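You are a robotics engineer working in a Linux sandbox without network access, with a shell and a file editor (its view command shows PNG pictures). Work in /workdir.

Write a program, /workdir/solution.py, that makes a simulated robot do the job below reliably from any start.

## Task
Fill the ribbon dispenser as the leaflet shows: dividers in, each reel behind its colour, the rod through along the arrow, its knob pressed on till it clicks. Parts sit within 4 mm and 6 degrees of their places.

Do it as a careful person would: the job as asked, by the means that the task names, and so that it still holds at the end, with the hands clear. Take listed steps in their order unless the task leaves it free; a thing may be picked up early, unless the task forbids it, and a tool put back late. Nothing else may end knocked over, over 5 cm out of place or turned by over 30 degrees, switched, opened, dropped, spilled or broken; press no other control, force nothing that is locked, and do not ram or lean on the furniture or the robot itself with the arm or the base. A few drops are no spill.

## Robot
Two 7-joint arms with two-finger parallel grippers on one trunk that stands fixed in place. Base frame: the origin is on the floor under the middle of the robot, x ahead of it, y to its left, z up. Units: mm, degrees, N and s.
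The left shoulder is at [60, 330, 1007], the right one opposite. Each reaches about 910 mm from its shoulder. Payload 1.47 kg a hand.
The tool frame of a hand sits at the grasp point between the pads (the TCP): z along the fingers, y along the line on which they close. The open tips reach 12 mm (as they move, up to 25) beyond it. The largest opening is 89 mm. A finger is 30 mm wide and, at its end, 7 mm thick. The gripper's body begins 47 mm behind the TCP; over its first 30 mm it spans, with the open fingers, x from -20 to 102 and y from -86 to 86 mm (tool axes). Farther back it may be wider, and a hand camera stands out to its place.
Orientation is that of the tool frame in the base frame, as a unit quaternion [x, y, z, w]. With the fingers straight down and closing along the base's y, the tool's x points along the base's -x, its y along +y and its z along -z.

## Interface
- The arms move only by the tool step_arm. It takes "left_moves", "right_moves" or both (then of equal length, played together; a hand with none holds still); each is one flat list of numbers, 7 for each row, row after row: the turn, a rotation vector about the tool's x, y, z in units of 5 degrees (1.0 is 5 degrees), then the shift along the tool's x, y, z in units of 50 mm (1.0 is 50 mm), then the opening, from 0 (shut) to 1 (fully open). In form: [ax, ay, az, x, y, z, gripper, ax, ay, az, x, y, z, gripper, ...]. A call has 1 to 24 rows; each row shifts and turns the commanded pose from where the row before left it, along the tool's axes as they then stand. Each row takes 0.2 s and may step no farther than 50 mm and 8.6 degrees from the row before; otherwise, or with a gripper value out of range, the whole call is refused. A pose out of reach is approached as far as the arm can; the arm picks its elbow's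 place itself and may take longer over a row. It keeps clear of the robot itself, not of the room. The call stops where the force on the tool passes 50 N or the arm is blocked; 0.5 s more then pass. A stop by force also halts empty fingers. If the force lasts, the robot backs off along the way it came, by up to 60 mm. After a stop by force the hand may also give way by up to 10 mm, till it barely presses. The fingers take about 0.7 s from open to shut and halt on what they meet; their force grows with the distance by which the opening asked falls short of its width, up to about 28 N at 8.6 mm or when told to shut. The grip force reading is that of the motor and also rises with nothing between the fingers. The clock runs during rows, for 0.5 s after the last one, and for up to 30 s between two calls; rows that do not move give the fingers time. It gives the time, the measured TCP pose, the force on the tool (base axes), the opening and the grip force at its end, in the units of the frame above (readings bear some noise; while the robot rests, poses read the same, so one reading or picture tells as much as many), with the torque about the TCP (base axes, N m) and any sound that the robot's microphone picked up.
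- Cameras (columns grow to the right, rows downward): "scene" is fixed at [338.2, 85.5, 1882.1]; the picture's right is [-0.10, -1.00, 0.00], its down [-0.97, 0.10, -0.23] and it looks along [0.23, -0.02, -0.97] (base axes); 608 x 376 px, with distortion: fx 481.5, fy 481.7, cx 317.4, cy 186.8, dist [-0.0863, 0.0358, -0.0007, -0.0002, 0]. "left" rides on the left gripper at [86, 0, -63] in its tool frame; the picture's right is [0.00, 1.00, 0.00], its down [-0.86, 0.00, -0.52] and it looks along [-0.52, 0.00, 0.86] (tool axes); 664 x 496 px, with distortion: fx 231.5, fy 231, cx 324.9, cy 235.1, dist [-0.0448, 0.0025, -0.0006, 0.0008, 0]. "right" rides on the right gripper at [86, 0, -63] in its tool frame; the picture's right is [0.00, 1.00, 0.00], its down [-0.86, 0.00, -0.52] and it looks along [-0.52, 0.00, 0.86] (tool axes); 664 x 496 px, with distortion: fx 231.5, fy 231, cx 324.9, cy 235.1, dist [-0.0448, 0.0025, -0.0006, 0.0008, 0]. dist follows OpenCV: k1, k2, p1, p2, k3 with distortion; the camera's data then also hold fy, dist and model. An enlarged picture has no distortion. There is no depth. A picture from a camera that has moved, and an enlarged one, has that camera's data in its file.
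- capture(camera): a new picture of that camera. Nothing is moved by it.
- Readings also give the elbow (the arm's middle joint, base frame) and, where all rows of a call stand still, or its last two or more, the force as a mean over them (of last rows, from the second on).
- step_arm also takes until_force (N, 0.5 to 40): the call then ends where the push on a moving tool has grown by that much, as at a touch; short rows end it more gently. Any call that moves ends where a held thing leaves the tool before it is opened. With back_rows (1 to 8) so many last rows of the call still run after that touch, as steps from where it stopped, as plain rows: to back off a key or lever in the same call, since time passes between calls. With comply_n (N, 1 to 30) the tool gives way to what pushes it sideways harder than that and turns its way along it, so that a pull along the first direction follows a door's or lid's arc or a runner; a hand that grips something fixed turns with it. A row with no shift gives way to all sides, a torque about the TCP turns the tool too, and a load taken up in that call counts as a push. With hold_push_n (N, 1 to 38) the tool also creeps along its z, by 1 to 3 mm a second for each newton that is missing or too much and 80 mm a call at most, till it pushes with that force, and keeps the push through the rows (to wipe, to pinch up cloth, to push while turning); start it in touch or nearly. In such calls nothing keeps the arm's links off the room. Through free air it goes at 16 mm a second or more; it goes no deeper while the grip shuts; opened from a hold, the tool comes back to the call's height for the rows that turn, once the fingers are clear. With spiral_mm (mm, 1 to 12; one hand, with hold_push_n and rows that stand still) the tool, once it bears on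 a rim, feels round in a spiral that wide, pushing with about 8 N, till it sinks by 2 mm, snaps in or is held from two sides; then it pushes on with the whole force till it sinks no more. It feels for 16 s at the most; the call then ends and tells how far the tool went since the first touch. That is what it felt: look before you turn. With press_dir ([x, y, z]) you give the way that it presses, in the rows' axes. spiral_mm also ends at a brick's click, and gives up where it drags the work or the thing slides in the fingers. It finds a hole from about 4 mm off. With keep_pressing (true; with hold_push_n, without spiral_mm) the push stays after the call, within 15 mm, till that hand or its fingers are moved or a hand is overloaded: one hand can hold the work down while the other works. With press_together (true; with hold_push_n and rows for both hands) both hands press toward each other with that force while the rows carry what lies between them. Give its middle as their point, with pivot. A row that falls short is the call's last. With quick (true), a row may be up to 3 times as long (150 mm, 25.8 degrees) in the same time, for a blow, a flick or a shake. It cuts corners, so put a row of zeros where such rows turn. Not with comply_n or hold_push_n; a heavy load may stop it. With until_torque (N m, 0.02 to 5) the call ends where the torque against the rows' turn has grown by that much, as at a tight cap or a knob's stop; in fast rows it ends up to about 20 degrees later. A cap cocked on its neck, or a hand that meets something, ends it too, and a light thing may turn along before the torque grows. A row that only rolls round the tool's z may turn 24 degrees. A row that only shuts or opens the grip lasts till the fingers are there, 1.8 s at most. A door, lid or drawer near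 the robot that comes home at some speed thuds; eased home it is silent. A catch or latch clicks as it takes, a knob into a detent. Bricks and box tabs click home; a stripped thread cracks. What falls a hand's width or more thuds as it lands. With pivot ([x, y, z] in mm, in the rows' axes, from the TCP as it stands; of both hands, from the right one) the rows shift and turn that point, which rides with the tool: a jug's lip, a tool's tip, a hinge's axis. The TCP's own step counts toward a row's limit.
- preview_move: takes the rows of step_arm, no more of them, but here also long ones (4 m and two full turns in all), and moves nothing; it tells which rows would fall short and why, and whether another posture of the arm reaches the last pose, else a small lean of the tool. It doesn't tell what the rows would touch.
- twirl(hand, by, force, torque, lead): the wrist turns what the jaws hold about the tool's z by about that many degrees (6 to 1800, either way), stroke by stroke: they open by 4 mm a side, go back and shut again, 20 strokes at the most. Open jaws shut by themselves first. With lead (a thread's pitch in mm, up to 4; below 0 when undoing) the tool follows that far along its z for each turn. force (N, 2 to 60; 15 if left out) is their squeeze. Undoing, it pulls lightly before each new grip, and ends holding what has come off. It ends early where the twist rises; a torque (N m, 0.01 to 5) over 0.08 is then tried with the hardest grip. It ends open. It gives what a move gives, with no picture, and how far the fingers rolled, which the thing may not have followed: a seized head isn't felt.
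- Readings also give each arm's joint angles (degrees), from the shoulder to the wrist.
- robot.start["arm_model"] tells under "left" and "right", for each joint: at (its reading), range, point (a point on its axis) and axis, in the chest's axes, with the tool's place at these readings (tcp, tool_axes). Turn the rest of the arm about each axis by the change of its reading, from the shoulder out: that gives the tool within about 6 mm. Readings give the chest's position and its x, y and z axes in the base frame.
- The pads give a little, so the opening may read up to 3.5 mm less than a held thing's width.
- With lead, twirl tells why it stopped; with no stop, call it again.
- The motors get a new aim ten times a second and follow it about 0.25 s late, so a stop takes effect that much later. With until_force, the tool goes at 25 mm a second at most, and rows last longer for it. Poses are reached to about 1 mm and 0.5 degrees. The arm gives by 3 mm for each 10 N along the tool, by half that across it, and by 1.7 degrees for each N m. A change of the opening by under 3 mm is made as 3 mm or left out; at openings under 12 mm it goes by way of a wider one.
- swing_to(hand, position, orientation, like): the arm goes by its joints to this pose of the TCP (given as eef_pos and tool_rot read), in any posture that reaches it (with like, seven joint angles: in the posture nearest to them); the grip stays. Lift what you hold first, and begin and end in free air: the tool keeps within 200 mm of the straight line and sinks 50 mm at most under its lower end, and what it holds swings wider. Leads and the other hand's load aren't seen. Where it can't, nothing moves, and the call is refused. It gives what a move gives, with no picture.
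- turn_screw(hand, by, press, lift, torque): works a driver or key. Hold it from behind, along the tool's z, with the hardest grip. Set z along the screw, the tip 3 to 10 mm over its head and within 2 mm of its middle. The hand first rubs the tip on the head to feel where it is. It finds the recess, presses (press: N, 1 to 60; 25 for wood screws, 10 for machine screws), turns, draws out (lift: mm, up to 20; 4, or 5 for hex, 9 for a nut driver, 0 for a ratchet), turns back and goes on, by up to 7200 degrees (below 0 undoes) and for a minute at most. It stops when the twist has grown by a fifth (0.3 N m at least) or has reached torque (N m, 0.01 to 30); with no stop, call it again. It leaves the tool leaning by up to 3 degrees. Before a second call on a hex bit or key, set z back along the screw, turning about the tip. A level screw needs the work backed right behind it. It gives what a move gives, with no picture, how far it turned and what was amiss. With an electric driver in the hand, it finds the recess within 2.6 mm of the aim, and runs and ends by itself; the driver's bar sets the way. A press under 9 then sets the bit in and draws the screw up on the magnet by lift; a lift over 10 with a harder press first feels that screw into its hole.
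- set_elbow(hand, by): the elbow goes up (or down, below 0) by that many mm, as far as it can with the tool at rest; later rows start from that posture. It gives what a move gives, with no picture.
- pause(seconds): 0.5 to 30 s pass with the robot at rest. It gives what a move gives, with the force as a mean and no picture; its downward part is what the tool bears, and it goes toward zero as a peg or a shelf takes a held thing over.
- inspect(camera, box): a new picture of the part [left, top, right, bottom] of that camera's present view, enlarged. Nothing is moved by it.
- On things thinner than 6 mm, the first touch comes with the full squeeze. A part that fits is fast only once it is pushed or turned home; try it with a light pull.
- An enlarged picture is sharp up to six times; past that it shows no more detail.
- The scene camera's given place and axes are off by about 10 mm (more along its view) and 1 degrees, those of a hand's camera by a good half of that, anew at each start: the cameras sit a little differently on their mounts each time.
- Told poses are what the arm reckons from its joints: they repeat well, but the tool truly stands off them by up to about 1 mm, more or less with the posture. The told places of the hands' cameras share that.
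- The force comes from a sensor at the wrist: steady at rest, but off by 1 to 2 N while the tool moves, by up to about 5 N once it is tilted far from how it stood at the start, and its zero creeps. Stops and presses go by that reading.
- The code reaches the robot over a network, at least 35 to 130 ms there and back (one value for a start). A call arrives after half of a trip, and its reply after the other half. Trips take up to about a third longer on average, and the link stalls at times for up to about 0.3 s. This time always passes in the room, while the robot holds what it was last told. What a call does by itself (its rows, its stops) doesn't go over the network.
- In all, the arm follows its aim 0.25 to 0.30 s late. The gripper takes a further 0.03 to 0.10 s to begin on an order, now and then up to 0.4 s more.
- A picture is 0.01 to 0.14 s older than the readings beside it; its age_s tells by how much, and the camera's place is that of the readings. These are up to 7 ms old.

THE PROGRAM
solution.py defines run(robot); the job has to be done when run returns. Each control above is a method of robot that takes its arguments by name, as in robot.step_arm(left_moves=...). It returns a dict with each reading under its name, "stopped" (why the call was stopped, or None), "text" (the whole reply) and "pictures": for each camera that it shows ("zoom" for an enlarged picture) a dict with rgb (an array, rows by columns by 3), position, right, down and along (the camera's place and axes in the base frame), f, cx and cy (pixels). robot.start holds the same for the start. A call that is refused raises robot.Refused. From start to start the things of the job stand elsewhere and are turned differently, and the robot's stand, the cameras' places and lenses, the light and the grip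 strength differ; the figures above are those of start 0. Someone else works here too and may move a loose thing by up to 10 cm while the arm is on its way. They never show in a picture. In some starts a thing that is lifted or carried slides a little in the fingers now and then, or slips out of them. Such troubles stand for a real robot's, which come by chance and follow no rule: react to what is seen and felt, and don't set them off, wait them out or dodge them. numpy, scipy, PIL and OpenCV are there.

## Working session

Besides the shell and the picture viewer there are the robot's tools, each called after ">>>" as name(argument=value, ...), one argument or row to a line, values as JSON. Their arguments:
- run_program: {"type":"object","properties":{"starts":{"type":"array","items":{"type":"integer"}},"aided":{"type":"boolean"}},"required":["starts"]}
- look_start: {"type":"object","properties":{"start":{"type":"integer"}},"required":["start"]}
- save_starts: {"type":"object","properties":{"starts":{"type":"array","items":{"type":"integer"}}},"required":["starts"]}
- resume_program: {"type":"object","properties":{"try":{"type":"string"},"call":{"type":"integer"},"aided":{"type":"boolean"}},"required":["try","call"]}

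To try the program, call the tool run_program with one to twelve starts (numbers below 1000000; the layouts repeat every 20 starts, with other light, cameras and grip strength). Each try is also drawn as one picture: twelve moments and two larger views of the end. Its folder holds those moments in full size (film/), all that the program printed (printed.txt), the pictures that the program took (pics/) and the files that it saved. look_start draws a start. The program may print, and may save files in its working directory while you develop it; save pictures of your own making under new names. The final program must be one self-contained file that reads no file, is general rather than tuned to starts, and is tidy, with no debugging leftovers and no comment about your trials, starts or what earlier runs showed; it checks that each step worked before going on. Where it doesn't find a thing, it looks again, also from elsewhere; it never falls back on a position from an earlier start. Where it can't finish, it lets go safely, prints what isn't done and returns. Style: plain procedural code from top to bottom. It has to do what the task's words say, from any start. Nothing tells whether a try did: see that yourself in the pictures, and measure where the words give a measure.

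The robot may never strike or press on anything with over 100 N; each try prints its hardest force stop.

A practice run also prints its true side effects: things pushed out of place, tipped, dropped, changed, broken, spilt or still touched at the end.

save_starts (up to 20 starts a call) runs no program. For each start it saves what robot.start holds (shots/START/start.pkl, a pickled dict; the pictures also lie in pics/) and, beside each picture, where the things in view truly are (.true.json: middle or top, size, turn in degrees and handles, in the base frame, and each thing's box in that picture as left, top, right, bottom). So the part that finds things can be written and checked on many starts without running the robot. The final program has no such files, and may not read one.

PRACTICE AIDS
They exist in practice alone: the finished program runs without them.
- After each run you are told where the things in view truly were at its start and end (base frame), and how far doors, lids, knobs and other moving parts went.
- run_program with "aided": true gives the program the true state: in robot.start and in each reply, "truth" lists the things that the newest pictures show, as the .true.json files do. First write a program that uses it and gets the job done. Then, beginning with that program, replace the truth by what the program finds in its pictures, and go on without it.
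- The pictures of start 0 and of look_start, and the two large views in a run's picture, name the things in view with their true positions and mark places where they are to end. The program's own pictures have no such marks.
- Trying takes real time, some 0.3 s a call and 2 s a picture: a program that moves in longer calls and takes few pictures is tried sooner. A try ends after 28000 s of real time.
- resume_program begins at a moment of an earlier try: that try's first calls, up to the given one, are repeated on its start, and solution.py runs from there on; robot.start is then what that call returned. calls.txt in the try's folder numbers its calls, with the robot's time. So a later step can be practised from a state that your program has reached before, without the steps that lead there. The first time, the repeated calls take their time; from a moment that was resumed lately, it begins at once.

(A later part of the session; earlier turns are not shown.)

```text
truly, at the start (base frame, mm): dispenser frame middle [638.0, -136.0, 768.0], turned -31.0 degrees; ribbon divider middle [737.0, 276.0, 768.0], turned -90.0 degrees; ribbon divider middle [737.0, 228.0, 768.0], turned -90.0 degrees; ribbon divider middle [737.0, 180.0, 768.0], turned -90.0 degrees; ribbon divider middle [737.0, 132.0, 768.0], turned -90.0 degrees; ribbon divider middle [737.0, 84.0, 768.0], turned -90.0 degrees; blue satin reel middle [732.0, -396.0, 771.0], turned -179.0 degrees; yellow satin reel middle [624.0, -473.0, 771.0], turned -179.0 degrees; red satin reel middle [620.0, -323.0, 771.0], turned -179.0 degrees; green satin reel middle [730.0, -321.0, 771.0], turned -179.0 degrees; purple satin reel middle [734.0, -471.0, 771.0], turned -179.0 degrees; orange satin reel middle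 [622.0, -398.0, 771.0], turned -179.0 degrees; ribbon rod middle [644.0, 180.0, 763.0], turned 0.0 degrees; rod end knob middle [585.0, 140.0, 762.0], turned -82.0 degrees
truly, at the end (base frame, mm): dispenser frame middle [638.0, -136.0, 768.0], turned -31.0 degrees; ribbon divider middle [737.0, 276.0, 768.0], turned -90.0 degrees; ribbon divider middle [737.0, 228.0, 768.0], turned -90.0 degrees; ribbon divider middle [737.0, 180.0, 768.0], turned -90.0 degrees; ribbon divider middle [737.0, 132.0, 768.0], turned -90.0 degrees; ribbon divider middle [737.0, 84.0, 768.0], turned -90.0 degrees; blue satin reel middle [732.0, -396.0, 771.0], turned -179.0 degrees; yellow satin reel middle [624.0, -473.0, 771.0], turned -179.0 degrees; red satin reel middle [620.0, -323.0, 771.0], turned -179.0 degrees; green satin reel middle [730.0, -321.0, 771.0], turned -179.0 degrees; purple satin reel middle [734.0, -471.0, 771.0], turned -179.0 degrees; orange satin reel middle [622.0, -398.0, 771.0], turned -179.0 degrees; ribbon rod middle [644.0, 180.0, 763.0], turned 0.0 degrees; rod end knob middle [585.0, 140.0, 762.0], turned -82.0 degrees; white reel tray middle [692.0, -397.0, 746.0], turned -89.0 degrees; ribbon dispenser leaflet middle [964.0, -52.0, 873.0], turned -93.0 degrees
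one [-15.7, -21.9, 12.4, 119.2, 5.0, 82.0, 175.2]
right to [ 500. -230. 1050.] err [ 0.3 -0.1 -1.3] [-0.5  -0.07  0.12] w 88.8 None [13.2, -22.8, 1.9, 134.5, -8.5, 44.5, 19.6]
left to [ 499.6  229.5 1049.4] err [ 0.  -0.1  0. ] [0. 0. 0.] w 88.8 None [5.2, -23.3, 9.1, 134.7, -3.9, 44.2, 16.7]
left to [ 499.6  229.4 1049.4] err [0.  0.1 0. ] [0. 0. 0.] w 44.4 None [5.2, -23.3, 9.1, 134.7, -3.9, 44.2, 16.7]
left to [ 499.6  229.5 1049.4] err [-0.1 -0.1  0. ] [0. 0. 0.] w 13.2 None [5.2, -23.3, 9.1, 134.7, -3.9, 44.2, 16.7]
left to [ 499.5  229.4 1049.4] err [ 0.   0.1 -0.1] [0. 0. 0.] w 88.8 None [5.2, -23.3, 9.1, 134.7, -3.9, 44.2, 16.7]
right to [ 500.3 -230.1 1048.8] err [0. 0. 0.] [0. 0. 0.] w 88.8 None [13.2, -22.8, 1.9, 134.5, -8.5, 44.5, 19.6]
right to [ 500.3 -230.1 1048.8] err [0. 0. 0.] [0. 0. 0.] w 44.9 None [13.2, -22.8, 1.9, 134.5, -8.5, 44.5, 19.6]
right to [ 500.3 -230.1 1048.8] err [0. 0. 0.] [0. 0. 0.] w 13.7 None [13.2, -22.8, 1.9, 134.5, -8.5, 44.5, 19.6]
right to [ 500.3 -230.1 1048.8] err [0. 0. 0.] [0. 0. 0.] w 88.3 None [13.2, -22.8, 1.9, 134.5, -8.5, 44.5, 19.6]
right to [ 330. -380. 1080.] err [-0.3  0.1  0.1] [-0.14  0.04  0.09] w 88.8 None [7.3, -65.2, -12.8, 151.2, -12.2, 68.4, 1.1]
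left to [656.7 170.  949.3] err [-0.2 -1.3 -0. ] [-0.17  0.23 -0.28] w 88.8 None [4.9, 13.9, 12.0, 112.9, -21.5, 28.1, 32.4]
left to [ 605.6 -136.   921.5] err [-0.1 -0.8  0.6] [ 0.14 -0.13 -0.08] w 88.8 None [37.4, 38.7, 11.2, 77.5, -36.1, 49.0, 65.3]
left to [ 575.5 -136.8 1002.1] err [-0.8  0.8  0.2] [-0.08  0.   -0.14] w 88.8 None [38.4, 30.6, 13.0, 77.7, -33.0, 57.0, 62.9]
left to [ 330.  380. 1080.] err [-1.1  0.  -2.1] [-0.14 -0.07  0.09] w 88.8 None [18.0, -68.3, -18.3, 151.2, -21.1, 71.0, 9.8]
right to [ 646.3 -397.   954.5] err [-0.3 -0.7 -0.9] [0.31 0.34 0.19] w 88.8 None [20.6, 9.1, -28.2, 120.1, 17.6, 25.3, -20.4]
right to [ 605.6 -136.   921.5] err [1.7 0.2 0.1] [-0.06 -0.13 -0.25] w 88.8 None [45.5, 10.8, -25.1, 123.1, -15.6, 21.6, 35.2]
right to [ 638.  -166.2  922. ] err [ 0.2 -0.1  0.1] [-0.11 -0.25 -0.23] w 88.8 None [43.2, 32.7, -34.0, 85.2, 13.6, 68.4, 98.5]
right to [ 638.  -105.8  922. ] err [-0.3  0.1 -0.1] [0.11 0.06 0.41] w 88.8 None [19.2, 30.1, 0.5, 83.9, 5.1, 64.5, -72.9]
right to [ 654.7 -136.   924. ] err [ 0.1 -0.2  0.2] [ 0.02 -0.1  -0.23] w 88.8 None [34.7, 26.2, -18.9, 93.4, 6.4, 52.2, 14.9]
right to [ 624.8 -136.2 1004.2] err [ 0.  -0.1 -0.2] [-0.01  0.    0.11] w 88.8 None [36.8, 17.1, -19.5, 92.9, 2.7, 61.4, 17.6]

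start 8: the program ran to its end; ended at 88 s after 55 calls; force stops 0; side effects: none; picture: runs/007_start8/film.png
truly, at the start (base frame, mm): dispenser frame middle [574.0, -89.0, 768.0], turned -10.0 degrees; ribbon divider middle [687.0, 326.0, 768.0], turned -90.0 degrees; ribbon divider middle [687.0, 278.0, 768.0], turned -90.0 degrees; ribbon divider middle [687.0, 230.0, 768.0], turned -90.0 degrees; ribbon divider middle [687.0, 182.0, 768.0], turned -90.0 degrees; ribbon divider middle [687.0, 134.0, 768.0], turned -90.0 degrees; blue satin reel middle [674.0, -339.0, 771.0], turned -180.0 degrees; yellow satin reel middle [564.0, -414.0, 771.0], turned -180.0 degrees; red satin reel middle [564.0, -264.0, 771.0], turned -180.0 degrees; green satin reel middle [674.0, -264.0, 771.0], turned -180.0 degrees; purple satin reel middle [674.0, -414.0, 771.0], turned -180.0 degrees; orange satin reel middle [564.0, -339.0, 771.0], turned -180.0 degrees; ribbon rod middle [594.0, 230.0, 763.0], turned 0.0 degrees; rod end knob middle [535.0, 190.0, 762.0], turned -82.0 degrees; white reel tray middle [634.0, -339.0, 746.0], turned -90.0 degrees; pink parts tray middle [635.0, 230.0, 752.0], turned -90.0 degrees
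truly, at the end (base frame, mm): dispenser frame middle [574.0, -89.0, 768.0], turned -10.0 degrees; ribbon divider middle [687.0, 326.0, 768.0], turned -90.0 degrees; ribbon divider middle [687.0, 278.0, 768.0], turned -90.0 degrees; ribbon divider middle [687.0, 230.0, 768.0], turned -90.0 degrees; ribbon divider middle [687.0, 182.0, 768.0], turned -90.0 degrees; ribbon divider middle [687.0, 134.0, 768.0], turned -90.0 degrees; blue satin reel middle [674.0, -339.0, 771.0], turned -180.0 degrees; yellow satin reel middle [564.0, -414.0, 771.0], turned -180.0 degrees; red satin reel middle [564.0, -264.0, 771.0], turned -180.0 degrees; green satin reel middle [674.0, -264.0, 771.0], turned -180.0 degrees; purple satin reel middle [674.0, -414.0, 771.0], turned -180.0 degrees; orange satin reel middle [564.0, -339.0, 771.0], turned -180.0 degrees; ribbon rod middle [594.0, 230.0, 763.0], turned 0.0 degrees; rod end knob middle [535.0, 190.0, 762.0], turned -82.0 degrees; white reel tray middle [634.0, -339.0, 746.0], turned -90.0 degrees; ribbon dispenser leaflet middle [895.0, -2.0, 873.0], turned -89.0 degrees
0.] w 43.9 None [3.1, -23.4, 10.8, 134.6, -2.2, 44.2, 15.2]
left to [ 500.   229.4 1050. ] err [0. 0. 0.] [0. 0. 0.] w 13.1 None [3.1, -23.4, 10.8, 134.6, -2.2, 44.2, 15.2]
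left to [ 500.   229.4 1050. ] err [0. 0. 0.] [0. 0. 0.] w 88.7 None [3.1, -23.4, 10.8, 134.6, -2.2, 44.2, 15.2]
right to [ 499.5 -229.5 1050.8] err [0. 0. 0.] [0. 0. 0.] w 88.7 None [13.2, -23.1, 1.9, 134.6, -8.2, 44.6, 19.8]
right to [ 499.5 -229.5 1050.8] err [0. 0. 0.] [0. 0. 0.] w 44.5 None [13.2, -23.1, 1.9, 134.6, -8.2, 44.6, 19.8]
right to [ 499.5 -229.5 1050.8] err [0. 0. 0.] [0. 0. 0.] w 13.1 None [13.2, -23.1, 1.9, 134.6, -8.2, 44.6, 19.8]
right to [ 499.5 -229.5 1050.8] err [0. 0. 0.] [0. 0. 0.] w 88.7 None [13.2, -23.1, 1.9, 134.6, -8.2, 44.6, 19.8]
right to [ 330. -380. 1080.] err [ 0.6 -0.6 -1.6] [ 0.2  -0.18  0.16] w 88.7 None [7.3, -65.4, -13.2, 151.7, -12.2, 67.8, 0.9]
left to [606.7 220.  949.3] err [ 0.1  0.  -0.1] [-0.14 -0.13  0.08] w 88.7 None [-1.1, 2.8, 13.2, 127.5, -15.9, 22.9, 25.2]
left to [541.6 -89.  921.5] err [-0.7  0.4 -0.9] [-0.14 -0.13  0.08] w 88.7 None [28.4, 24.0, 20.1, 101.3, -42.5, 43.2, 74.1]
left to [ 574.  -119.2  922. ] err [0.4 0.5 0. ] [ 0.21  0.08 -0.  ] w 88.7 None [18.1, 50.9, 41.3, 59.7, -28.3, 75.6, -37.2]
left to [574.  -58.8 922. ] err [-0.1 -0.3  0.2] [-0.22  0.09 -0.24] w 88.7 None [32.0, 41.2, 10.5, 65.4, -10.8, 77.2, 132.5]
left to [590.7 -89.  924. ] err [ 0.1 -0.6  0.4] [ 0.46 -0.1   0.04] w 88.7 None [25.4, 40.0, 22.9, 71.9, -24.1, 64.9, 51.8]
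left to [ 560.8  -89.6 1004.4] err [-0.1  0.9 -0.1] [-0.01 -0.    0.11] w 88.7 None [26.3, 32.7, 24.1, 70.4, -21.4, 73.4, 51.4]
left to [ 330.  380. 1080.] err [ 0.2  0.2 -1.6] [-0.11  0.4  -0.02] w 88.7 None [2.0, -63.9, -10.2, 151.4, -7.7, 67.6, -3.1]
right to [ 588.3 -339.   954.5] err [-0.   0.2 -0.1] [ 0.08 -0.13  0.14] w 88.7 None [18.4, -3.5, -19.5, 134.3, -1.2, 21.0, -0.4]
right to [541.6 -89.  921.5] err [-0.2 -0.1 -0. ] [-0.25  0.23  0.06] w 88.7 None [28.1, 3.5, 0.7, 129.5, -31.8, 25.8, 54.9]
right to [ 574.  -119.2  922. ] err [ 0.  -0.6 -0.3] [ 0.06  0.07 -0.25] w 88.7 None [27.6, 20.1, -4.3, 98.2, -3.3, 63.9, 115.2]
right to [574.  -58.8 922. ] err [-0.1 -0.1  0. ] [0.27 0.08 0.  ] w 88.7 None [9.4, 22.8, 19.7, 96.7, -3.3, 59.3, -60.8]
right to [590.7 -89.  924. ] err [ 0.5 -0.3  0.5] [-0.34 -0.1  -0.03] w 88.7 None [22.0, 17.5, 4.2, 104.4, -7.8, 49.5, 30.6]
right to [ 561.2  -89.3 1004.5] err [-0.5  0.1 -0.6] [0. 0. 0.] w 88.7 None [22.6, 8.6, 5.2, 102.9, -6.6, 59.8, 30.5]

start 9: the program ran to its end; ended at 96 s after 56 calls; force stops 0; side effects: none; picture: runs/007_start9/film.png
truly, at the start (base frame, mm): dispenser frame middle [488.0, -119.0, 768.0], turned -76.0 degrees; ribbon divider middle [539.0, 276.0, 768.0], turned -91.0 degrees; ribbon divider middle [538.0, 228.0, 768.0], turned -91.0 degrees; ribbon divider middle [537.0, 180.0, 768.0], turned -91.0 degrees; ribbon divider middle [536.0, 132.0, 768.0], turned -91.0 degrees; ribbon divider middle [535.0, 84.0, 768.0], turned -91.0 degrees; blue satin reel middle [508.0, -399.0, 771.0], turned -178.0 degrees; yellow satin reel middle [400.0, -477.0, 771.0], turned -178.0 degrees; red satin reel middle [396.0, -327.0, 771.0], turned -178.0 degrees; green satin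 reel middle [506.0, -324.0, 771.0], turned -178.0 degrees; purple satin reel middle [510.0, -474.0, 771.0], turned -178.0 degrees; orange satin reel middle [398.0, -402.0, 771.0], turned -178.0 degrees; ribbon rod middle [444.0, 181.0, 763.0], turned -1.0 degrees; rod end knob middle [384.0, 143.0, 762.0], turned -83.0 degrees; pink parts tray middle [485.0, 181.0, 752.0], turned -91.0 degrees; white reel tray middle [468.0, -400.0, 746.0], turned -88.0 degrees
truly, at the end (base frame, mm): dispenser frame middle [488.0, -119.0, 768.0], turned -76.0 degrees; ribbon divider middle [539.0, 276.0, 768.0], turned -91.0 degrees; ribbon divider middle [538.0, 228.0, 768.0], turned -91.0 degrees; ribbon divider middle [537.0, 180.0, 768.0], turned -91.0 degrees; ribbon divider middle [536.0, 132.0, 768.0], turned -91.0 degrees; ribbon divider middle [535.0, 84.0, 768.0], turned -91.0 degrees; blue satin reel middle [508.0, -399.0, 771.0], turned -178.0 degrees; yellow satin reel middle [400.0, -477.0, 771.0], turned -178.0 degrees; red satin reel middle [396.0, -327.0, 771.0], turned -178.0 degrees; green satin reel middle [506.0, -324.0, 771.0], turned -178.0 degrees; purple satin reel middle [510.0, -474.0, 771.0], turned -178.0 degrees; orange satin reel middle [398.0, -402.0, 771.0], turned -178.0 degrees; ribbon rod middle [444.0, 181.0, 763.0], turned -1.0 degrees; rod end knob middle [384.0, 143.0, 762.0], turned -83.0 degrees; ribbon dispenser leaflet middle [775.0, -146.0, 873.0], turned -86.0 degrees; white reel tray middle [468.0, -400.0, 746.0], turned -88.0 degrees
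23.5, 9.4, 134.8, -3.9, 43.9, 16.5]
left to [ 499.8  229.9 1050.4] err [0. 0. 0.] [0. 0. 0.] w 13.3 None [4.9, -23.5, 9.4, 134.8, -3.9, 43.9, 16.5]
left to [ 499.8  229.9 1050.4] err [0. 0. 0.] [0. 0. 0.] w 88.8 None [4.9, -23.5, 9.4, 134.8, -3.9, 43.9, 16.5]
right to [ 500.4 -229.4 1049.9] err [0. 0. 0.] [0. 0. 0.] w 88.8 None [12.9, -22.9, 2.3, 134.5, -8.4, 44.4, 20.1]
right to [ 500.4 -229.4 1049.9] err [0. 0. 0.] [0. 0. 0.] w 44.8 None [12.9, -22.9, 2.3, 134.5, -8.4, 44.4, 20.1]
right to [ 500.4 -229.4 1049.9] err [0. 0. 0.] [0. 0. 0.] w 12.9 None [12.9, -22.9, 2.3, 134.5, -8.4, 44.4, 20.1]
right to [ 500.4 -229.4 1049.9] err [0. 0. 0.] [0. 0. 0.] w 88.8 None [12.9, -22.9, 2.3, 134.5, -8.4, 44.4, 20.1]
right to [ 330. -380. 1080.] err [ 0.2 -0.6 -1.5] [0.22 0.04 0.05] w 88.8 None [7.0, -65.2, -13.0, 151.5, -11.9, 68.0, 0.9]
left to [456.4 170.9 949.3] err [-0.5  0.5  0.4] [-0.22  0.34 -0.06] w 88.8 None [4.7, -23.2, 20.4, 151.6, -7.9, 25.2, 31.7]
left to [ 455.6 -119.   921.5] err [ 0.1 -0.7 -0.8] [ 0.31 -0.24  0.19] w 88.8 None [14.9, 24.2, 46.1, 106.6, -54.6, 52.7, 89.6]
left to [ 488.  -149.2  922. ] err [-0.3  0.1  0. ] [-0.35 -0.01 -0.24] w 88.8 None [7.3, 50.6, 63.5, 77.3, -43.0, 73.6, -20.5]
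left to [488.  -88.8 922. ] err [ 0.7 -0.4  0.5] [-0.06  0.42 -0.23] w 88.8 None [21.7, 34.5, 32.9, 81.3, -21.7, 74.2, 147.2]
left to [ 504.7 -119.   924. ] err [-0.2  0.1 -0.8] [ 0.22 -0.1   0.13] w 88.8 None [13.0, 37.3, 47.3, 85.8, -38.5, 65.5, 68.5]
left to [ 474.5 -118.9 1003.2] err [-0.8  0.4  0.5] [-0.11 -0.   -0.01] w 88.8 None [12.7, 29.6, 50.2, 83.4, -32.5, 73.5, 66.7]
left to [ 330.  380. 1080.] err [-0.6 -0.5 -0.5] [ 0.27  0.04 -0.17] w 88.8 None [-8.3, -63.4, -4.1, 151.8, 0.8, 66.9, -11.2]
right to [ 422.3 -400.5  954.5] err [-0.2  0.1  0.6] [-0.03  0.09  0.11] w 88.8 None [7.8, -40.2, -23.5, 161.9, -17.3, 29.2, -1.2]
right to [ 455.6 -119.   921.5] err [ 0.9 -0.1  0.8] [ 0.25  0.09 -0.06] w 88.8 None [7.9, -14.3, 23.0, 147.9, -22.6, 22.6, 50.8]
right to [ 488.  -149.2  922. ] err [-0.1 -0.2 -0.2] [ 0.06  0.08 -0.08] w 88.8 None [-0.2, 3.7, 25.5, 120.3, -7.0, 58.7, 119.0]
right to [488.  -88.8 922. ] err [-0.3 -0.3 -0.2] [-0.22 -0.25  0.23] w 88.8 None [-1.0, 5.8, 29.5, 119.4, 1.6, 53.1, -62.8]
right to [ 504.7 -119.   924. ] err [-0.5  0.2  0.7] [ 0.01  0.24 -0.11] w 88.8 None [1.7, 1.2, 25.3, 125.6, -7.1, 44.8, 31.8]
right to [ 474.2 -118.8 1004.7] err [-0.6  0.5 -0.4] [-0.   -0.11 -0.  ] w 88.8 None [2.7, -9.6, 25.0, 122.7, -0.6, 57.3, 28.1]

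start 10: the program ran to its end; ended at 93 s after 55 calls; force stops 0; side effects: none; picture: runs/007_start10/film.png
truly, at the start (base frame, mm): dispenser frame middle [467.0, 32.0, 768.0], turned 102.0 degrees; ribbon divider middle [585.0, 430.0, 768.0], turned -91.0 degrees; ribbon divider middle [584.0, 382.0, 768.0], turned -91.0 degrees; ribbon divider middle [583.0, 334.0, 768.0], turned -91.0 degrees; ribbon divider middle [582.0, 286.0, 768.0], turned -91.0 degrees; ribbon divider middle [582.0, 238.0, 768.0], turned -91.0 degrees; blue satin reel middle [589.0, -254.0, 771.0], turned 180.0 degrees; yellow satin reel middle [479.0, -329.0, 771.0], turned 180.0 degrees; red satin reel middle [479.0, -179.0, 771.0], turned 180.0 degrees; green satin reel middle [589.0, -179.0, 771.0], turned 180.0 degrees; purple satin reel middle [589.0, -329.0, 771.0], turned 180.0 degrees; orange satin reel middle [479.0, -254.0, 771.0], turned 180.0 degrees; ribbon rod middle [490.0, 335.0, 763.0], turned -1.0 degrees; rod end knob middle [431.0, 296.0, 762.0], turned -83.0 degrees; white reel tray middle [549.0, -254.0, 746.0], turned -90.0 degrees; pink parts tray middle [531.0, 334.0, 752.0], turned -91.0 degrees
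truly, at the end (base frame, mm): dispenser frame middle [467.0, 32.0, 768.0], turned 102.0 degrees; ribbon divider middle [585.0, 430.0, 768.0], turned -91.0 degrees; ribbon divider middle [584.0, 382.0, 768.0], turned -91.0 degrees; ribbon divider middle [583.0, 334.0, 768.0], turned -91.0 degrees; ribbon divider middle [582.0, 286.0, 768.0], turned -91.0 degrees; ribbon divider middle [582.0, 238.0, 768.0], turned -91.0 degrees; blue satin reel middle [589.0, -254.0, 771.0], turned 180.0 degrees; yellow satin reel middle [479.0, -329.0, 771.0], turned 180.0 degrees; red satin reel middle [479.0, -179.0, 771.0], turned 180.0 degrees; green satin reel middle [589.0, -179.0, 771.0], turned 180.0 degrees; purple satin reel middle [589.0, -329.0, 771.0], turned 180.0 degrees; orange satin reel middle [479.0, -254.0, 771.0], turned 180.0 degrees; ribbon rod middle [490.0, 335.0, 763.0], turned -1.0 degrees; rod end knob middle [431.0, 296.0, 762.0], turned -83.0 degrees; pink parts tray middle [531.0, 334.0, 752.0], turned -91.0 degrees; white reel tray middle [549.0, -254.0, 746.0], turned -90.0 degrees
2, -23.2, -2.6, 134.6, -10.9, 44.6, 21.6]
left to [ 499.9  229.9 1050.6] err [0. 0. 0.] [0. 0. 0.] w 13.6 None [18.2, -23.2, -2.6, 134.6, -10.9, 44.6, 21.6]
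left to [ 499.9  229.9 1050.6] err [0. 0. 0.] [0. 0. 0.] w 88.7 None [18.2, -23.2, -2.6, 134.7, -10.9, 44.6, 21.6]
right to [ 499.6 -229.2 1050.1] err [0. 0. 0.] [0. 0. 0.] w 88.7 None [11.4, -22.9, 3.5, 134.2, -6.6, 45.0, 18.8]
right to [ 499.6 -229.2 1050.1] err [0. 0. 0.] [0. 0. 0.] w 44.7 None [11.4, -22.9, 3.5, 134.2, -6.6, 45.0, 18.8]
right to [ 499.6 -229.2 1050.1] err [0. 0. 0.] [0. 0. 0.] w 13.6 None [11.4, -22.9, 3.5, 134.2, -6.6, 45.0, 18.8]
right to [ 499.6 -229.2 1050.1] err [0. 0. 0.] [0. 0. 0.] w 88.7 None [11.3, -22.9, 3.5, 134.2, -6.6, 45.0, 18.8]
right to [ 330. -380. 1080.] err [ 0.9  0.2 -0.2] [-0.   -0.07  0.  ] w 88.7 None [4.8, -64.6, -11.6, 151.5, -10.1, 67.6, -0.8]
left to [502.8 324.6 949.3] err [-0.5 -0.5 -0.1] [-0.31  0.23 -0.19] w 88.7 None [14.0, -19.9, -14.2, 150.7, -11.8, 21.2, 9.4]
left to [434.6  32.  921.5] err [ 0.8 -0.1 -1. ] [-0.03  0.09  0.11] w 88.7 None [15.3, -6.1, 27.6, 138.5, -32.9, 30.2, 69.8]
left to [467.    1.8 922. ] err [ 0.4  0.3 -0.2] [ 0.3  -0.16  0.01] w 88.7 None [20.5, 10.9, 18.0, 112.6, 0.4, 54.0, -52.1]
left to [467.   62.2 922. ] err [ 0.  -0.2  0.3] [-0.14 -0.    0.08] w 88.7 None [30.0, 8.0, 5.3, 114.3, -5.4, 60.7, 128.1]
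left to [483.7  32.  924. ] err [ 0.   0.5 -0.5] [ 0.24  0.24 -0.09] w 88.7 None [25.9, 6.6, 11.6, 118.8, -10.0, 47.5, 43.5]
left to [ 453.7   32.5 1003.5] err [-1.  -0.1  0.2] [-0.11 -0.11 -0.01] w 88.7 None [26.6, -2.6, 12.9, 115.9, -6.7, 59.2, 42.6]
left to [ 330.  380. 1080.] err [-1.  -0.2 -0.5] [-0.05 -0.07  0.22] w 88.7 None [14.8, -67.2, -16.7, 151.2, -18.4, 70.1, 7.3]
right to [ 503.3 -254.   954.5] err [-0.3  0.1 -0.7] [ 0.14  0.12 -0.08] w 88.7 None [8.8, -18.3, 1.7, 148.7, -11.4, 22.4, 20.1]
right to [434.6  32.  921.5] err [-0.9 -0.8 -1.3] [ 0.03 -0.13  0.36] w 88.7 None [11.4, 3.7, 38.7, 127.9, -40.8, 37.2, 79.9]
right to [467.    1.8 922. ] err [ 0.2 -0.7  0.8] [-0.35 -0.01 -0.24] w 88.7 None [14.5, 17.4, 29.3, 104.1, -13.6, 65.0, 139.4]
right to [467.   62.2 922. ] err [-0.3  0.  -0.4] [ 0.11  0.08 -0.08] w 88.7 None [-6.5, 30.0, 58.6, 101.6, -25.4, 60.2, -30.0]
right to [483.7  32.  924. ] err [0.8 0.3 0.5] [-0.01  0.02  0.11] w 88.7 None [5.1, 18.1, 41.5, 108.2, -23.8, 53.1, 57.9]
right to [ 454.5   32.3 1004.5] err [-0.6  0.2 -0.5] [-0.01  0.    0.11] w 88.7 None [3.5, 8.1, 44.4, 105.6, -14.7, 62.5, 53.2]

start 11: the program ran to its end; ended at 82 s after 54 calls; force stops 0; side effects: none; picture: runs/007_start11/film.png
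truly, at the start (base frame, mm): dispenser frame middle [509.0, -53.0, 768.0], turned 50.0 degrees; ribbon divider middle [637.0, 326.0, 768.0], turned -90.0 degrees; ribbon divider middle [637.0, 278.0, 768.0], turned -90.0 degrees; ribbon divider middle [637.0, 230.0, 768.0], turned -90.0 degrees; ribbon divider middle [637.0, 182.0, 768.0], turned -90.0 degrees; ribbon divider middle [637.0, 134.0, 768.0], turned -90.0 degrees; blue satin reel middle [634.0, -337.0, 771.0], turned 180.0 degrees; yellow satin reel middle [524.0, -412.0, 771.0], turned 180.0 degrees; red satin reel middle [525.0, -262.0, 771.0], turned 180.0 degrees; green satin reel middle [635.0, -262.0, 771.0], turned 180.0 degrees; purple satin reel middle [634.0, -412.0, 771.0], turned 180.0 degrees; orange satin reel middle [524.0, -337.0, 771.0], turned 180.0 degrees; ribbon rod middle [544.0, 230.0, 763.0], turned 0.0 degrees; rod end knob middle [485.0, 190.0, 762.0], turned -82.0 degrees; pink parts tray middle [585.0, 230.0, 752.0], turned -90.0 degrees; white reel tray middle [594.0, -337.0, 746.0], turned -90.0 degrees
truly, at the end (base frame, mm): dispenser frame middle [509.0, -53.0, 768.0], turned 50.0 degrees; ribbon divider middle [637.0, 326.0, 768.0], turned -90.0 degrees; ribbon divider middle [637.0, 278.0, 768.0], turned -90.0 degrees; ribbon divider middle [637.0, 230.0, 768.0], turned -90.0 degrees; ribbon divider middle [637.0, 182.0, 768.0], turned -90.0 degrees; ribbon divider middle [637.0, 134.0, 768.0], turned -90.0 degrees; blue satin reel middle [634.0, -337.0, 771.0], turned 180.0 degrees; yellow satin reel middle [524.0, -412.0, 771.0], turned 180.0 degrees; red satin reel middle [525.0, -262.0, 771.0], turned 180.0 degrees; green satin reel middle [635.0, -262.0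, 771.0], turned 180.0 degrees; purple satin reel middle [634.0, -412.0, 771.0], turned 180.0 degrees; orange satin reel middle [524.0, -337.0, 771.0], turned 180.0 degrees; ribbon rod middle [544.0, 230.0, 763.0], turned 0.0 degrees; rod end knob middle [485.0, 190.0, 762.0], turned -82.0 degrees; ribbon dispenser leaflet middle [851.0, -103.0, 873.0], turned -94.0 degrees; pink parts tray middle [585.0, 230.0, 752.0], turned -90.0 degrees
 [3.1, -23.6, 10.9, 134.9, -2.1, 43.8, 15.1]
left to [ 500.1  229.  1049.9] err [0. 0. 0.] [0. 0. 0.] w 13.5 None [3.1, -23.6, 10.9, 134.9, -2.1, 43.8, 15.1]
left to [ 500.1  229.  1049.9] err [0. 0. 0.] [0. 0. 0.] w 88.3 None [3.1, -23.6, 10.9, 134.9, -2.1, 43.8, 15.1]
right to [ 500.4 -229.9 1050.2] err [0.1 0.  0. ] [0. 0. 0.] w 88.8 None [29.9, -23.4, -13.0, 133.9, -17.0, 46.1, 26.2]
right to [ 500.5 -229.9 1050.2] err [-0.1  0.   0. ] [0. 0. 0.] w 44.8 None [29.9, -23.4, -13.0, 133.9, -17.0, 46.1, 26.2]
right to [ 500.4 -229.9 1050.2] err [0. 0. 0.] [0. 0. 0.] w 13.5 None [29.9, -23.4, -13.0, 133.9, -17.0, 46.1, 26.2]
right to [ 500.4 -229.9 1050.2] err [0. 0. 0.] [0. 0. 0.] w 88.3 None [29.9, -23.4, -13.0, 133.9, -17.0, 46.1, 26.2]
right to [ 330. -380. 1080.] err [-0.9  0.4 -1.1] [-0.   -0.18  0.  ] w 88.3 None [19.9, -68.8, -19.1, 151.0, -22.7, 71.6, 11.3]
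left to [556.7 220.  949.3] err [-0.3  0.6 -0.1] [ 0.03  0.09 -0.11] w 88.3 None [-1.5, -6.3, 14.7, 137.6, -12.6, 21.7, 24.0]
left to [476.6 -53.  921.5] err [ 0.7  0.2 -0.2] [0.08 0.09 0.14] w 88.3 None [15.9, 12.8, 33.7, 117.5, -44.7, 40.8, 79.6]
left to [509.  -83.2 922. ] err [ 0.  -0.7  0.2] [ 0.06 -0.08  0.08] w 88.3 None [3.4, 36.7, 50.5, 88.5, -26.9, 64.7, -31.8]
left to [509.  -22.8 922. ] err [ 0.3  0.  -0.4] [-0.14  0.01 -0.24] w 88.3 None [24.1, 25.1, 19.0, 92.0, -12.5, 67.9, 136.4]
left to [525.7 -53.  924. ] err [-0.4  0.3  0.3] [-0.13 -0.1   0.22] w 88.3 None [13.7, 25.5, 33.1, 96.8, -24.8, 56.3, 56.5]
left to [ 495.3  -52.7 1004.3] err [ 0.2 -0.1  0.2] [-0.11 -0.   -0.01] w 88.3 None [13.2, 17.2, 35.6, 94.4, -18.9, 65.5, 54.1]
left to [ 330.  380. 1080.] err [0.4 0.3 2.3] [ 0.41  0.04 -0.26] w 88.3 None [-0.4, -63.6, -8.5, 151.0, -5.8, 67.4, -5.1]
right to [ 548.6 -337.   954.5] err [ 0.4 -0.6  0.4] [ 0.19 -0.24 -0.31] w 88.3 None [35.8, -13.2, -37.5, 141.5, -18.1, 21.6, 12.6]
right to [476.6 -53.  921.5] err [-0.9  0.1 -0.1] [-0.14 -0.02  0.08] w 88.3 None [39.0, -2.5, -1.7, 135.5, -36.1, 28.9, 66.2]
right to [509.  -83.2 922. ] err [1.1 0.1 0.1] [ 0.22  0.08 -0.08] w 88.3 None [40.1, 12.7, -10.5, 108.6, -2.1, 61.5, 120.8]
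right to [509.  -22.8 922. ] err [-0.9 -0.1 -0.1] [-0.22 -0.09  0.24] w 88.3 None [23.8, 14.5, 10.0, 107.3, 1.8, 55.7, -57.7]
right to [525.7 -53.  924. ] err [0.5 0.  0.3] [0.   0.24 0.  ] w 88.3 None [32.3, 10.5, 0.1, 113.7, -7.0, 47.9, 36.8]
right to [ 496.2  -53.  1004.3] err [-0.3 -0.3 -0.2] [0. 0. 0.] w 88.3 None [33.2, 1.6, 1.4, 111.2, -6.4, 59.4, 37.5]
```

```bash
cd /workdir; ls runs; cat runs/014*/printed.txt
```

```text
002_start0
003_start0
004_start0
005_start0
006_start0
007_start0
007_start1
007_start10
007_start11
007_start2
007_start3
007_start4
007_start5
007_start6
007_start7
007_start8
007_start9cat: 'runs/014*/printed.txt': No such file or directory
```

```bash
cd /workdir && ls && cat lib0.py && cat lib1.py && cat solution.py
```

```text
__pycache__
frame_x.npy
g_frame.py
geo.py
lib0.py
lib1.py
mont.py
my
pics
runs
shots
solution.py
start0
t1.py
import numpy as np, cv2, pickle, time
from scipy.spatial.transform import Rotation as Rot
DOWN=np.diag([-1.,1,-1])
def rz(a): return Rot.from_euler('z',a,degrees=True).as_matrix()
def ry(a): return Rot.from_euler('y',a,degrees=True).as_matrix()
def rx(a): return Rot.from_euler('x',a,degrees=True).as_matrix()
S={}
def init(robot):
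    S['robot']=robot; S['r']=robot.start; S['g']={h:min(1,robot.start[h+'_gripper_width']/89) for h in('left','right')}; S['log']=[]
def pose(h):
    r=S['r']; return np.array(r[h+'_eef_pos'],float),Rot.from_quat(r[h+'_tool_rot']).as_matrix()
def rows(p0,R0,p1,R1,g,step=45,turn=8):
    rv=Rot.from_matrix(R0.T@R1).as_rotvec(degrees=True)
    n=int(max(1,np.ceil(np.linalg.norm(p1-p0)/step),np.ceil(np.linalg.norm(rv)/turn)))
    out=[];R=R0
    for i in range(n):
        out.append([*(rv/n/5),*(R.T@(p1-p0)/n/50),g]); R=R@Rot.from_rotvec(rv/n,degrees=True).as_matrix()
    return out
def call(name,**kw):
    t=time.time()
    r=getattr(S['robot'],name)(**kw)
    if 'left_eef_pos' in r or 'right_eef_pos' in r: S['r']={**S['r'],**r}
    S['dt']=time.time()-t
    return r
def move(h,p,R=None,g=None,step=45,turn=8,extra=0,**kw):
    p0,R0=pose(h); p=np.array(p,float)
    if R is None: R=R0
    if g is not None: S['g'][h]=g
    rs=rows(p0,R0,p,R,S['g'][h],step,turn)+[[0]*6+[S['g'][h]]]*extra
    for i in range(0,len(rs),24):
        r=call('step_arm',**{h+'_moves':[float(x) for row in rs[i:i+24] for x in row]},**kw)
        if r['stopped']: break
    p1,R1=pose(h)
    print(h,'to',p.round(1),'err',(p1-p).round(1),Rot.from_matrix(R1@R.T).as_rotvec(degrees=True).round(2),'F',r.get(h+'_ft_force'),'w',r.get(h+'_gripper_width'),r.get(h+'_finger_force'),r['stopped'],'t',r['time_s'],'dt %.1f'%S['dt'],list(r.get('pictures',{})),r.get(h+'_joint angles'))
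    return r
def proj(c,P):
    d=np.asarray(P,float)-c['position']
    x=d@c['right']/(d@c['along']); y=d@c['down']/(d@c['along'])
    if 'dist' in c:
        k1,k2,p1,p2,k3=c['dist']; r2=x*x+y*y; k=1+k1*r2+k2*r2**2+k3*r2**3
        x,y=x*k+2*p1*x*y+p2*(r2+2*x*x),y*k+p1*(r2+2*y*y)+2*p2*x*y
    return np.stack([c['f']*x+c['cx'],c.get('fy',c['f'])*y+c['cy']],-1)
def shot(h,tag,box=None):
    r=call('capture',camera=h) if box is None else call('inspect',camera=h,box=[int(b) for b in box])
    p=dict(r['pictures'][h if box is None else 'zoom']); 
    if h!='scene': p['tool']=pose(h)
    p['tag']=tag;p['hand']=h;p['truth']=r.get('truth');p['box']=box
    S['log'].append(p); return p
def zoom(h,tag,P,half):
    c=S.get('cam_'+h)
    if c is None: c=S['cam_'+h]=dict(S['robot'].start['pictures'][h]); c['tool']=(np.array(S['robot'].start[h+'_eef_pos']),Rot.from_quat(S['robot'].start[h+'_tool_rot']).as_matrix())
    p,R=pose(h); p0,R0=c['tool']; M=R@R0.T
    d=dict(c,position=p+M@(c['position']-p0),right=M@c['right'],down=M@c['down'],along=M@c['along'])
    u=proj(d,P); s=half*c['f']/((np.array(P)-d['position'])@d['along'])
    box=[max(0,u[0]-s),max(0,u[1]-s*.75),min(663,u[0]+s),min(495,u[1]+s*.75)]
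    return shot(h,tag,box)
def save(name): pickle.dump(S['log'],open(name,'wb'))
CAM=np.array([86,0,-63.]); ALONG=np.array([-.518,0,.855])
def lookpose(P,yaw,pitch,dist):
    R=rz(yaw)@DOWN@ry(pitch)
    return np.array(P)-R@(CAM+ALONG*dist),R
from lib0 import *
import lib0
from scipy.spatial.transform import Slerp
SH={'left':np.array([60,330,1007.]),'right':np.array([60,-330,1007.])}
def wrap(a): return (a+180)%360-180
def az(h,p): d=np.array(p)-SH[h]; return np.degrees(np.arctan2(d[1],d[0]))
def heading(R): return np.degrees(np.arctan2(-R[0,1],R[1,1]))
def mv(h,p,R=None,g=None,step=45,extra=2,**kw):
    p0,R0=pose(h); p=np.array(p,float); R=R0 if R is None else R
    if g is not None: S['g'][h]=g
    c=180+az(h,p0)+(1 if h=='left' else -1)*S['r'][h+'_joint angles'][6]
    y0=c+wrap(heading(R0)-c); c=180+az(h,p); y1=c+wrap(heading(R)-c)
    A,B=rz(-y0)@R0,rz(-y1)@R; rv=Rot.from_matrix(A.T@B).as_rotvec(degrees=True)
    n=int(max(1,np.ceil(np.linalg.norm(p-p0)/step),np.ceil((abs(y1-y0)+np.linalg.norm(rv))/8)))
    rs=[];Rp=R0
    for i in range(1,n+1):
        Rn=rz(y0+(y1-y0)*i/n)@A@Rot.from_rotvec(rv*i/n,degrees=True).as_matrix()
        rs.append([*Rot.from_matrix(Rp.T@Rn).as_rotvec(degrees=True)/5,*(Rp.T@(p-p0)/n/50),S['g'][h]]); Rp=Rn
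    rs+=[[0]*6+[S['g'][h]]]*extra
    for i in range(0,len(rs),24):
        r=call('step_arm',**{h+'_moves':[float(x) for row in rs[i:i+24] for x in row]},**kw)
        if r['stopped']: break
    p1,R1=pose(h)
    print(h,'to',p.round(1),'err',(p1-p).round(1),Rot.from_matrix(R1@R.T).as_rotvec(degrees=True).round(2),'w',r.get(h+'_gripper_width'),r['stopped'],r.get(h+'_joint angles'))
    return r
def reach(h,p,R):
    z=R[:,2]; q=np.array(p)-247*z-SH[h]; a=q@z
    return np.hypot(a,np.linalg.norm(q-a*z)-76)
def shot2(h,tag,box=None):
    p=shot(h,tag,box); p['w']=S['r'][h+'_gripper_width']; return p
def thing(n): return [t for t in S['truth'] if n in t['name']]
import sys; sys.path.insert(0,'/workdir')
from lib1 import *
def run(robot):
    init(robot); S['truth']=robot.start['truth']
    R=rz(180)@DOWN@ry(25)
    order=['left','right']
    for h in order:
        p=pose(h)[0]; k=1 if h=='left' else -1
        mv(h,[430,k*330,1080],pose(h)[1]); mv(h,[500,k*230,1050],R)
    for h in order:
        shot2(h,'survey')
        for g in (1,.5,.15):
            mv(h,pose(h)[0],g=g,extra=5); shot2(h,'finger',[130,215,530,495])
            if g<1: shot2(h,'fingerz',[220,250,440,415])
        mv(h,pose(h)[0],g=1,extra=5)
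    S['truth']=S['r']['truth']; F=thing('frame')[0]; c=np.array(F['centre'])
    for h,o in (('left','right'),('right','left')):
        k=1 if h=='left' else -1
        mv(o,[330,-k*380,1080],R)
        X=np.mean([t['centre'] for t in (thing('divider')+thing('knob')+thing('rod') if h=='left' else thing('satin'))],0)
        p,Rr=lookpose(X,180,28,280); mv(h,p,Rr); shot2(h,'tray'); zoom(h,'trayz',X,190)
        for yaw,pitch in ((180,28),(90,5),(270,5),(180,10)):
            p,Rr=lookpose(c,yaw,pitch,250)
            if reach(h,p,Rr)<630: mv(h,p,Rr); zoom(h,'frame',c,170)
        mv(h,pose(h)[0]+[-30,0,80])
    save('log.pkl')
```

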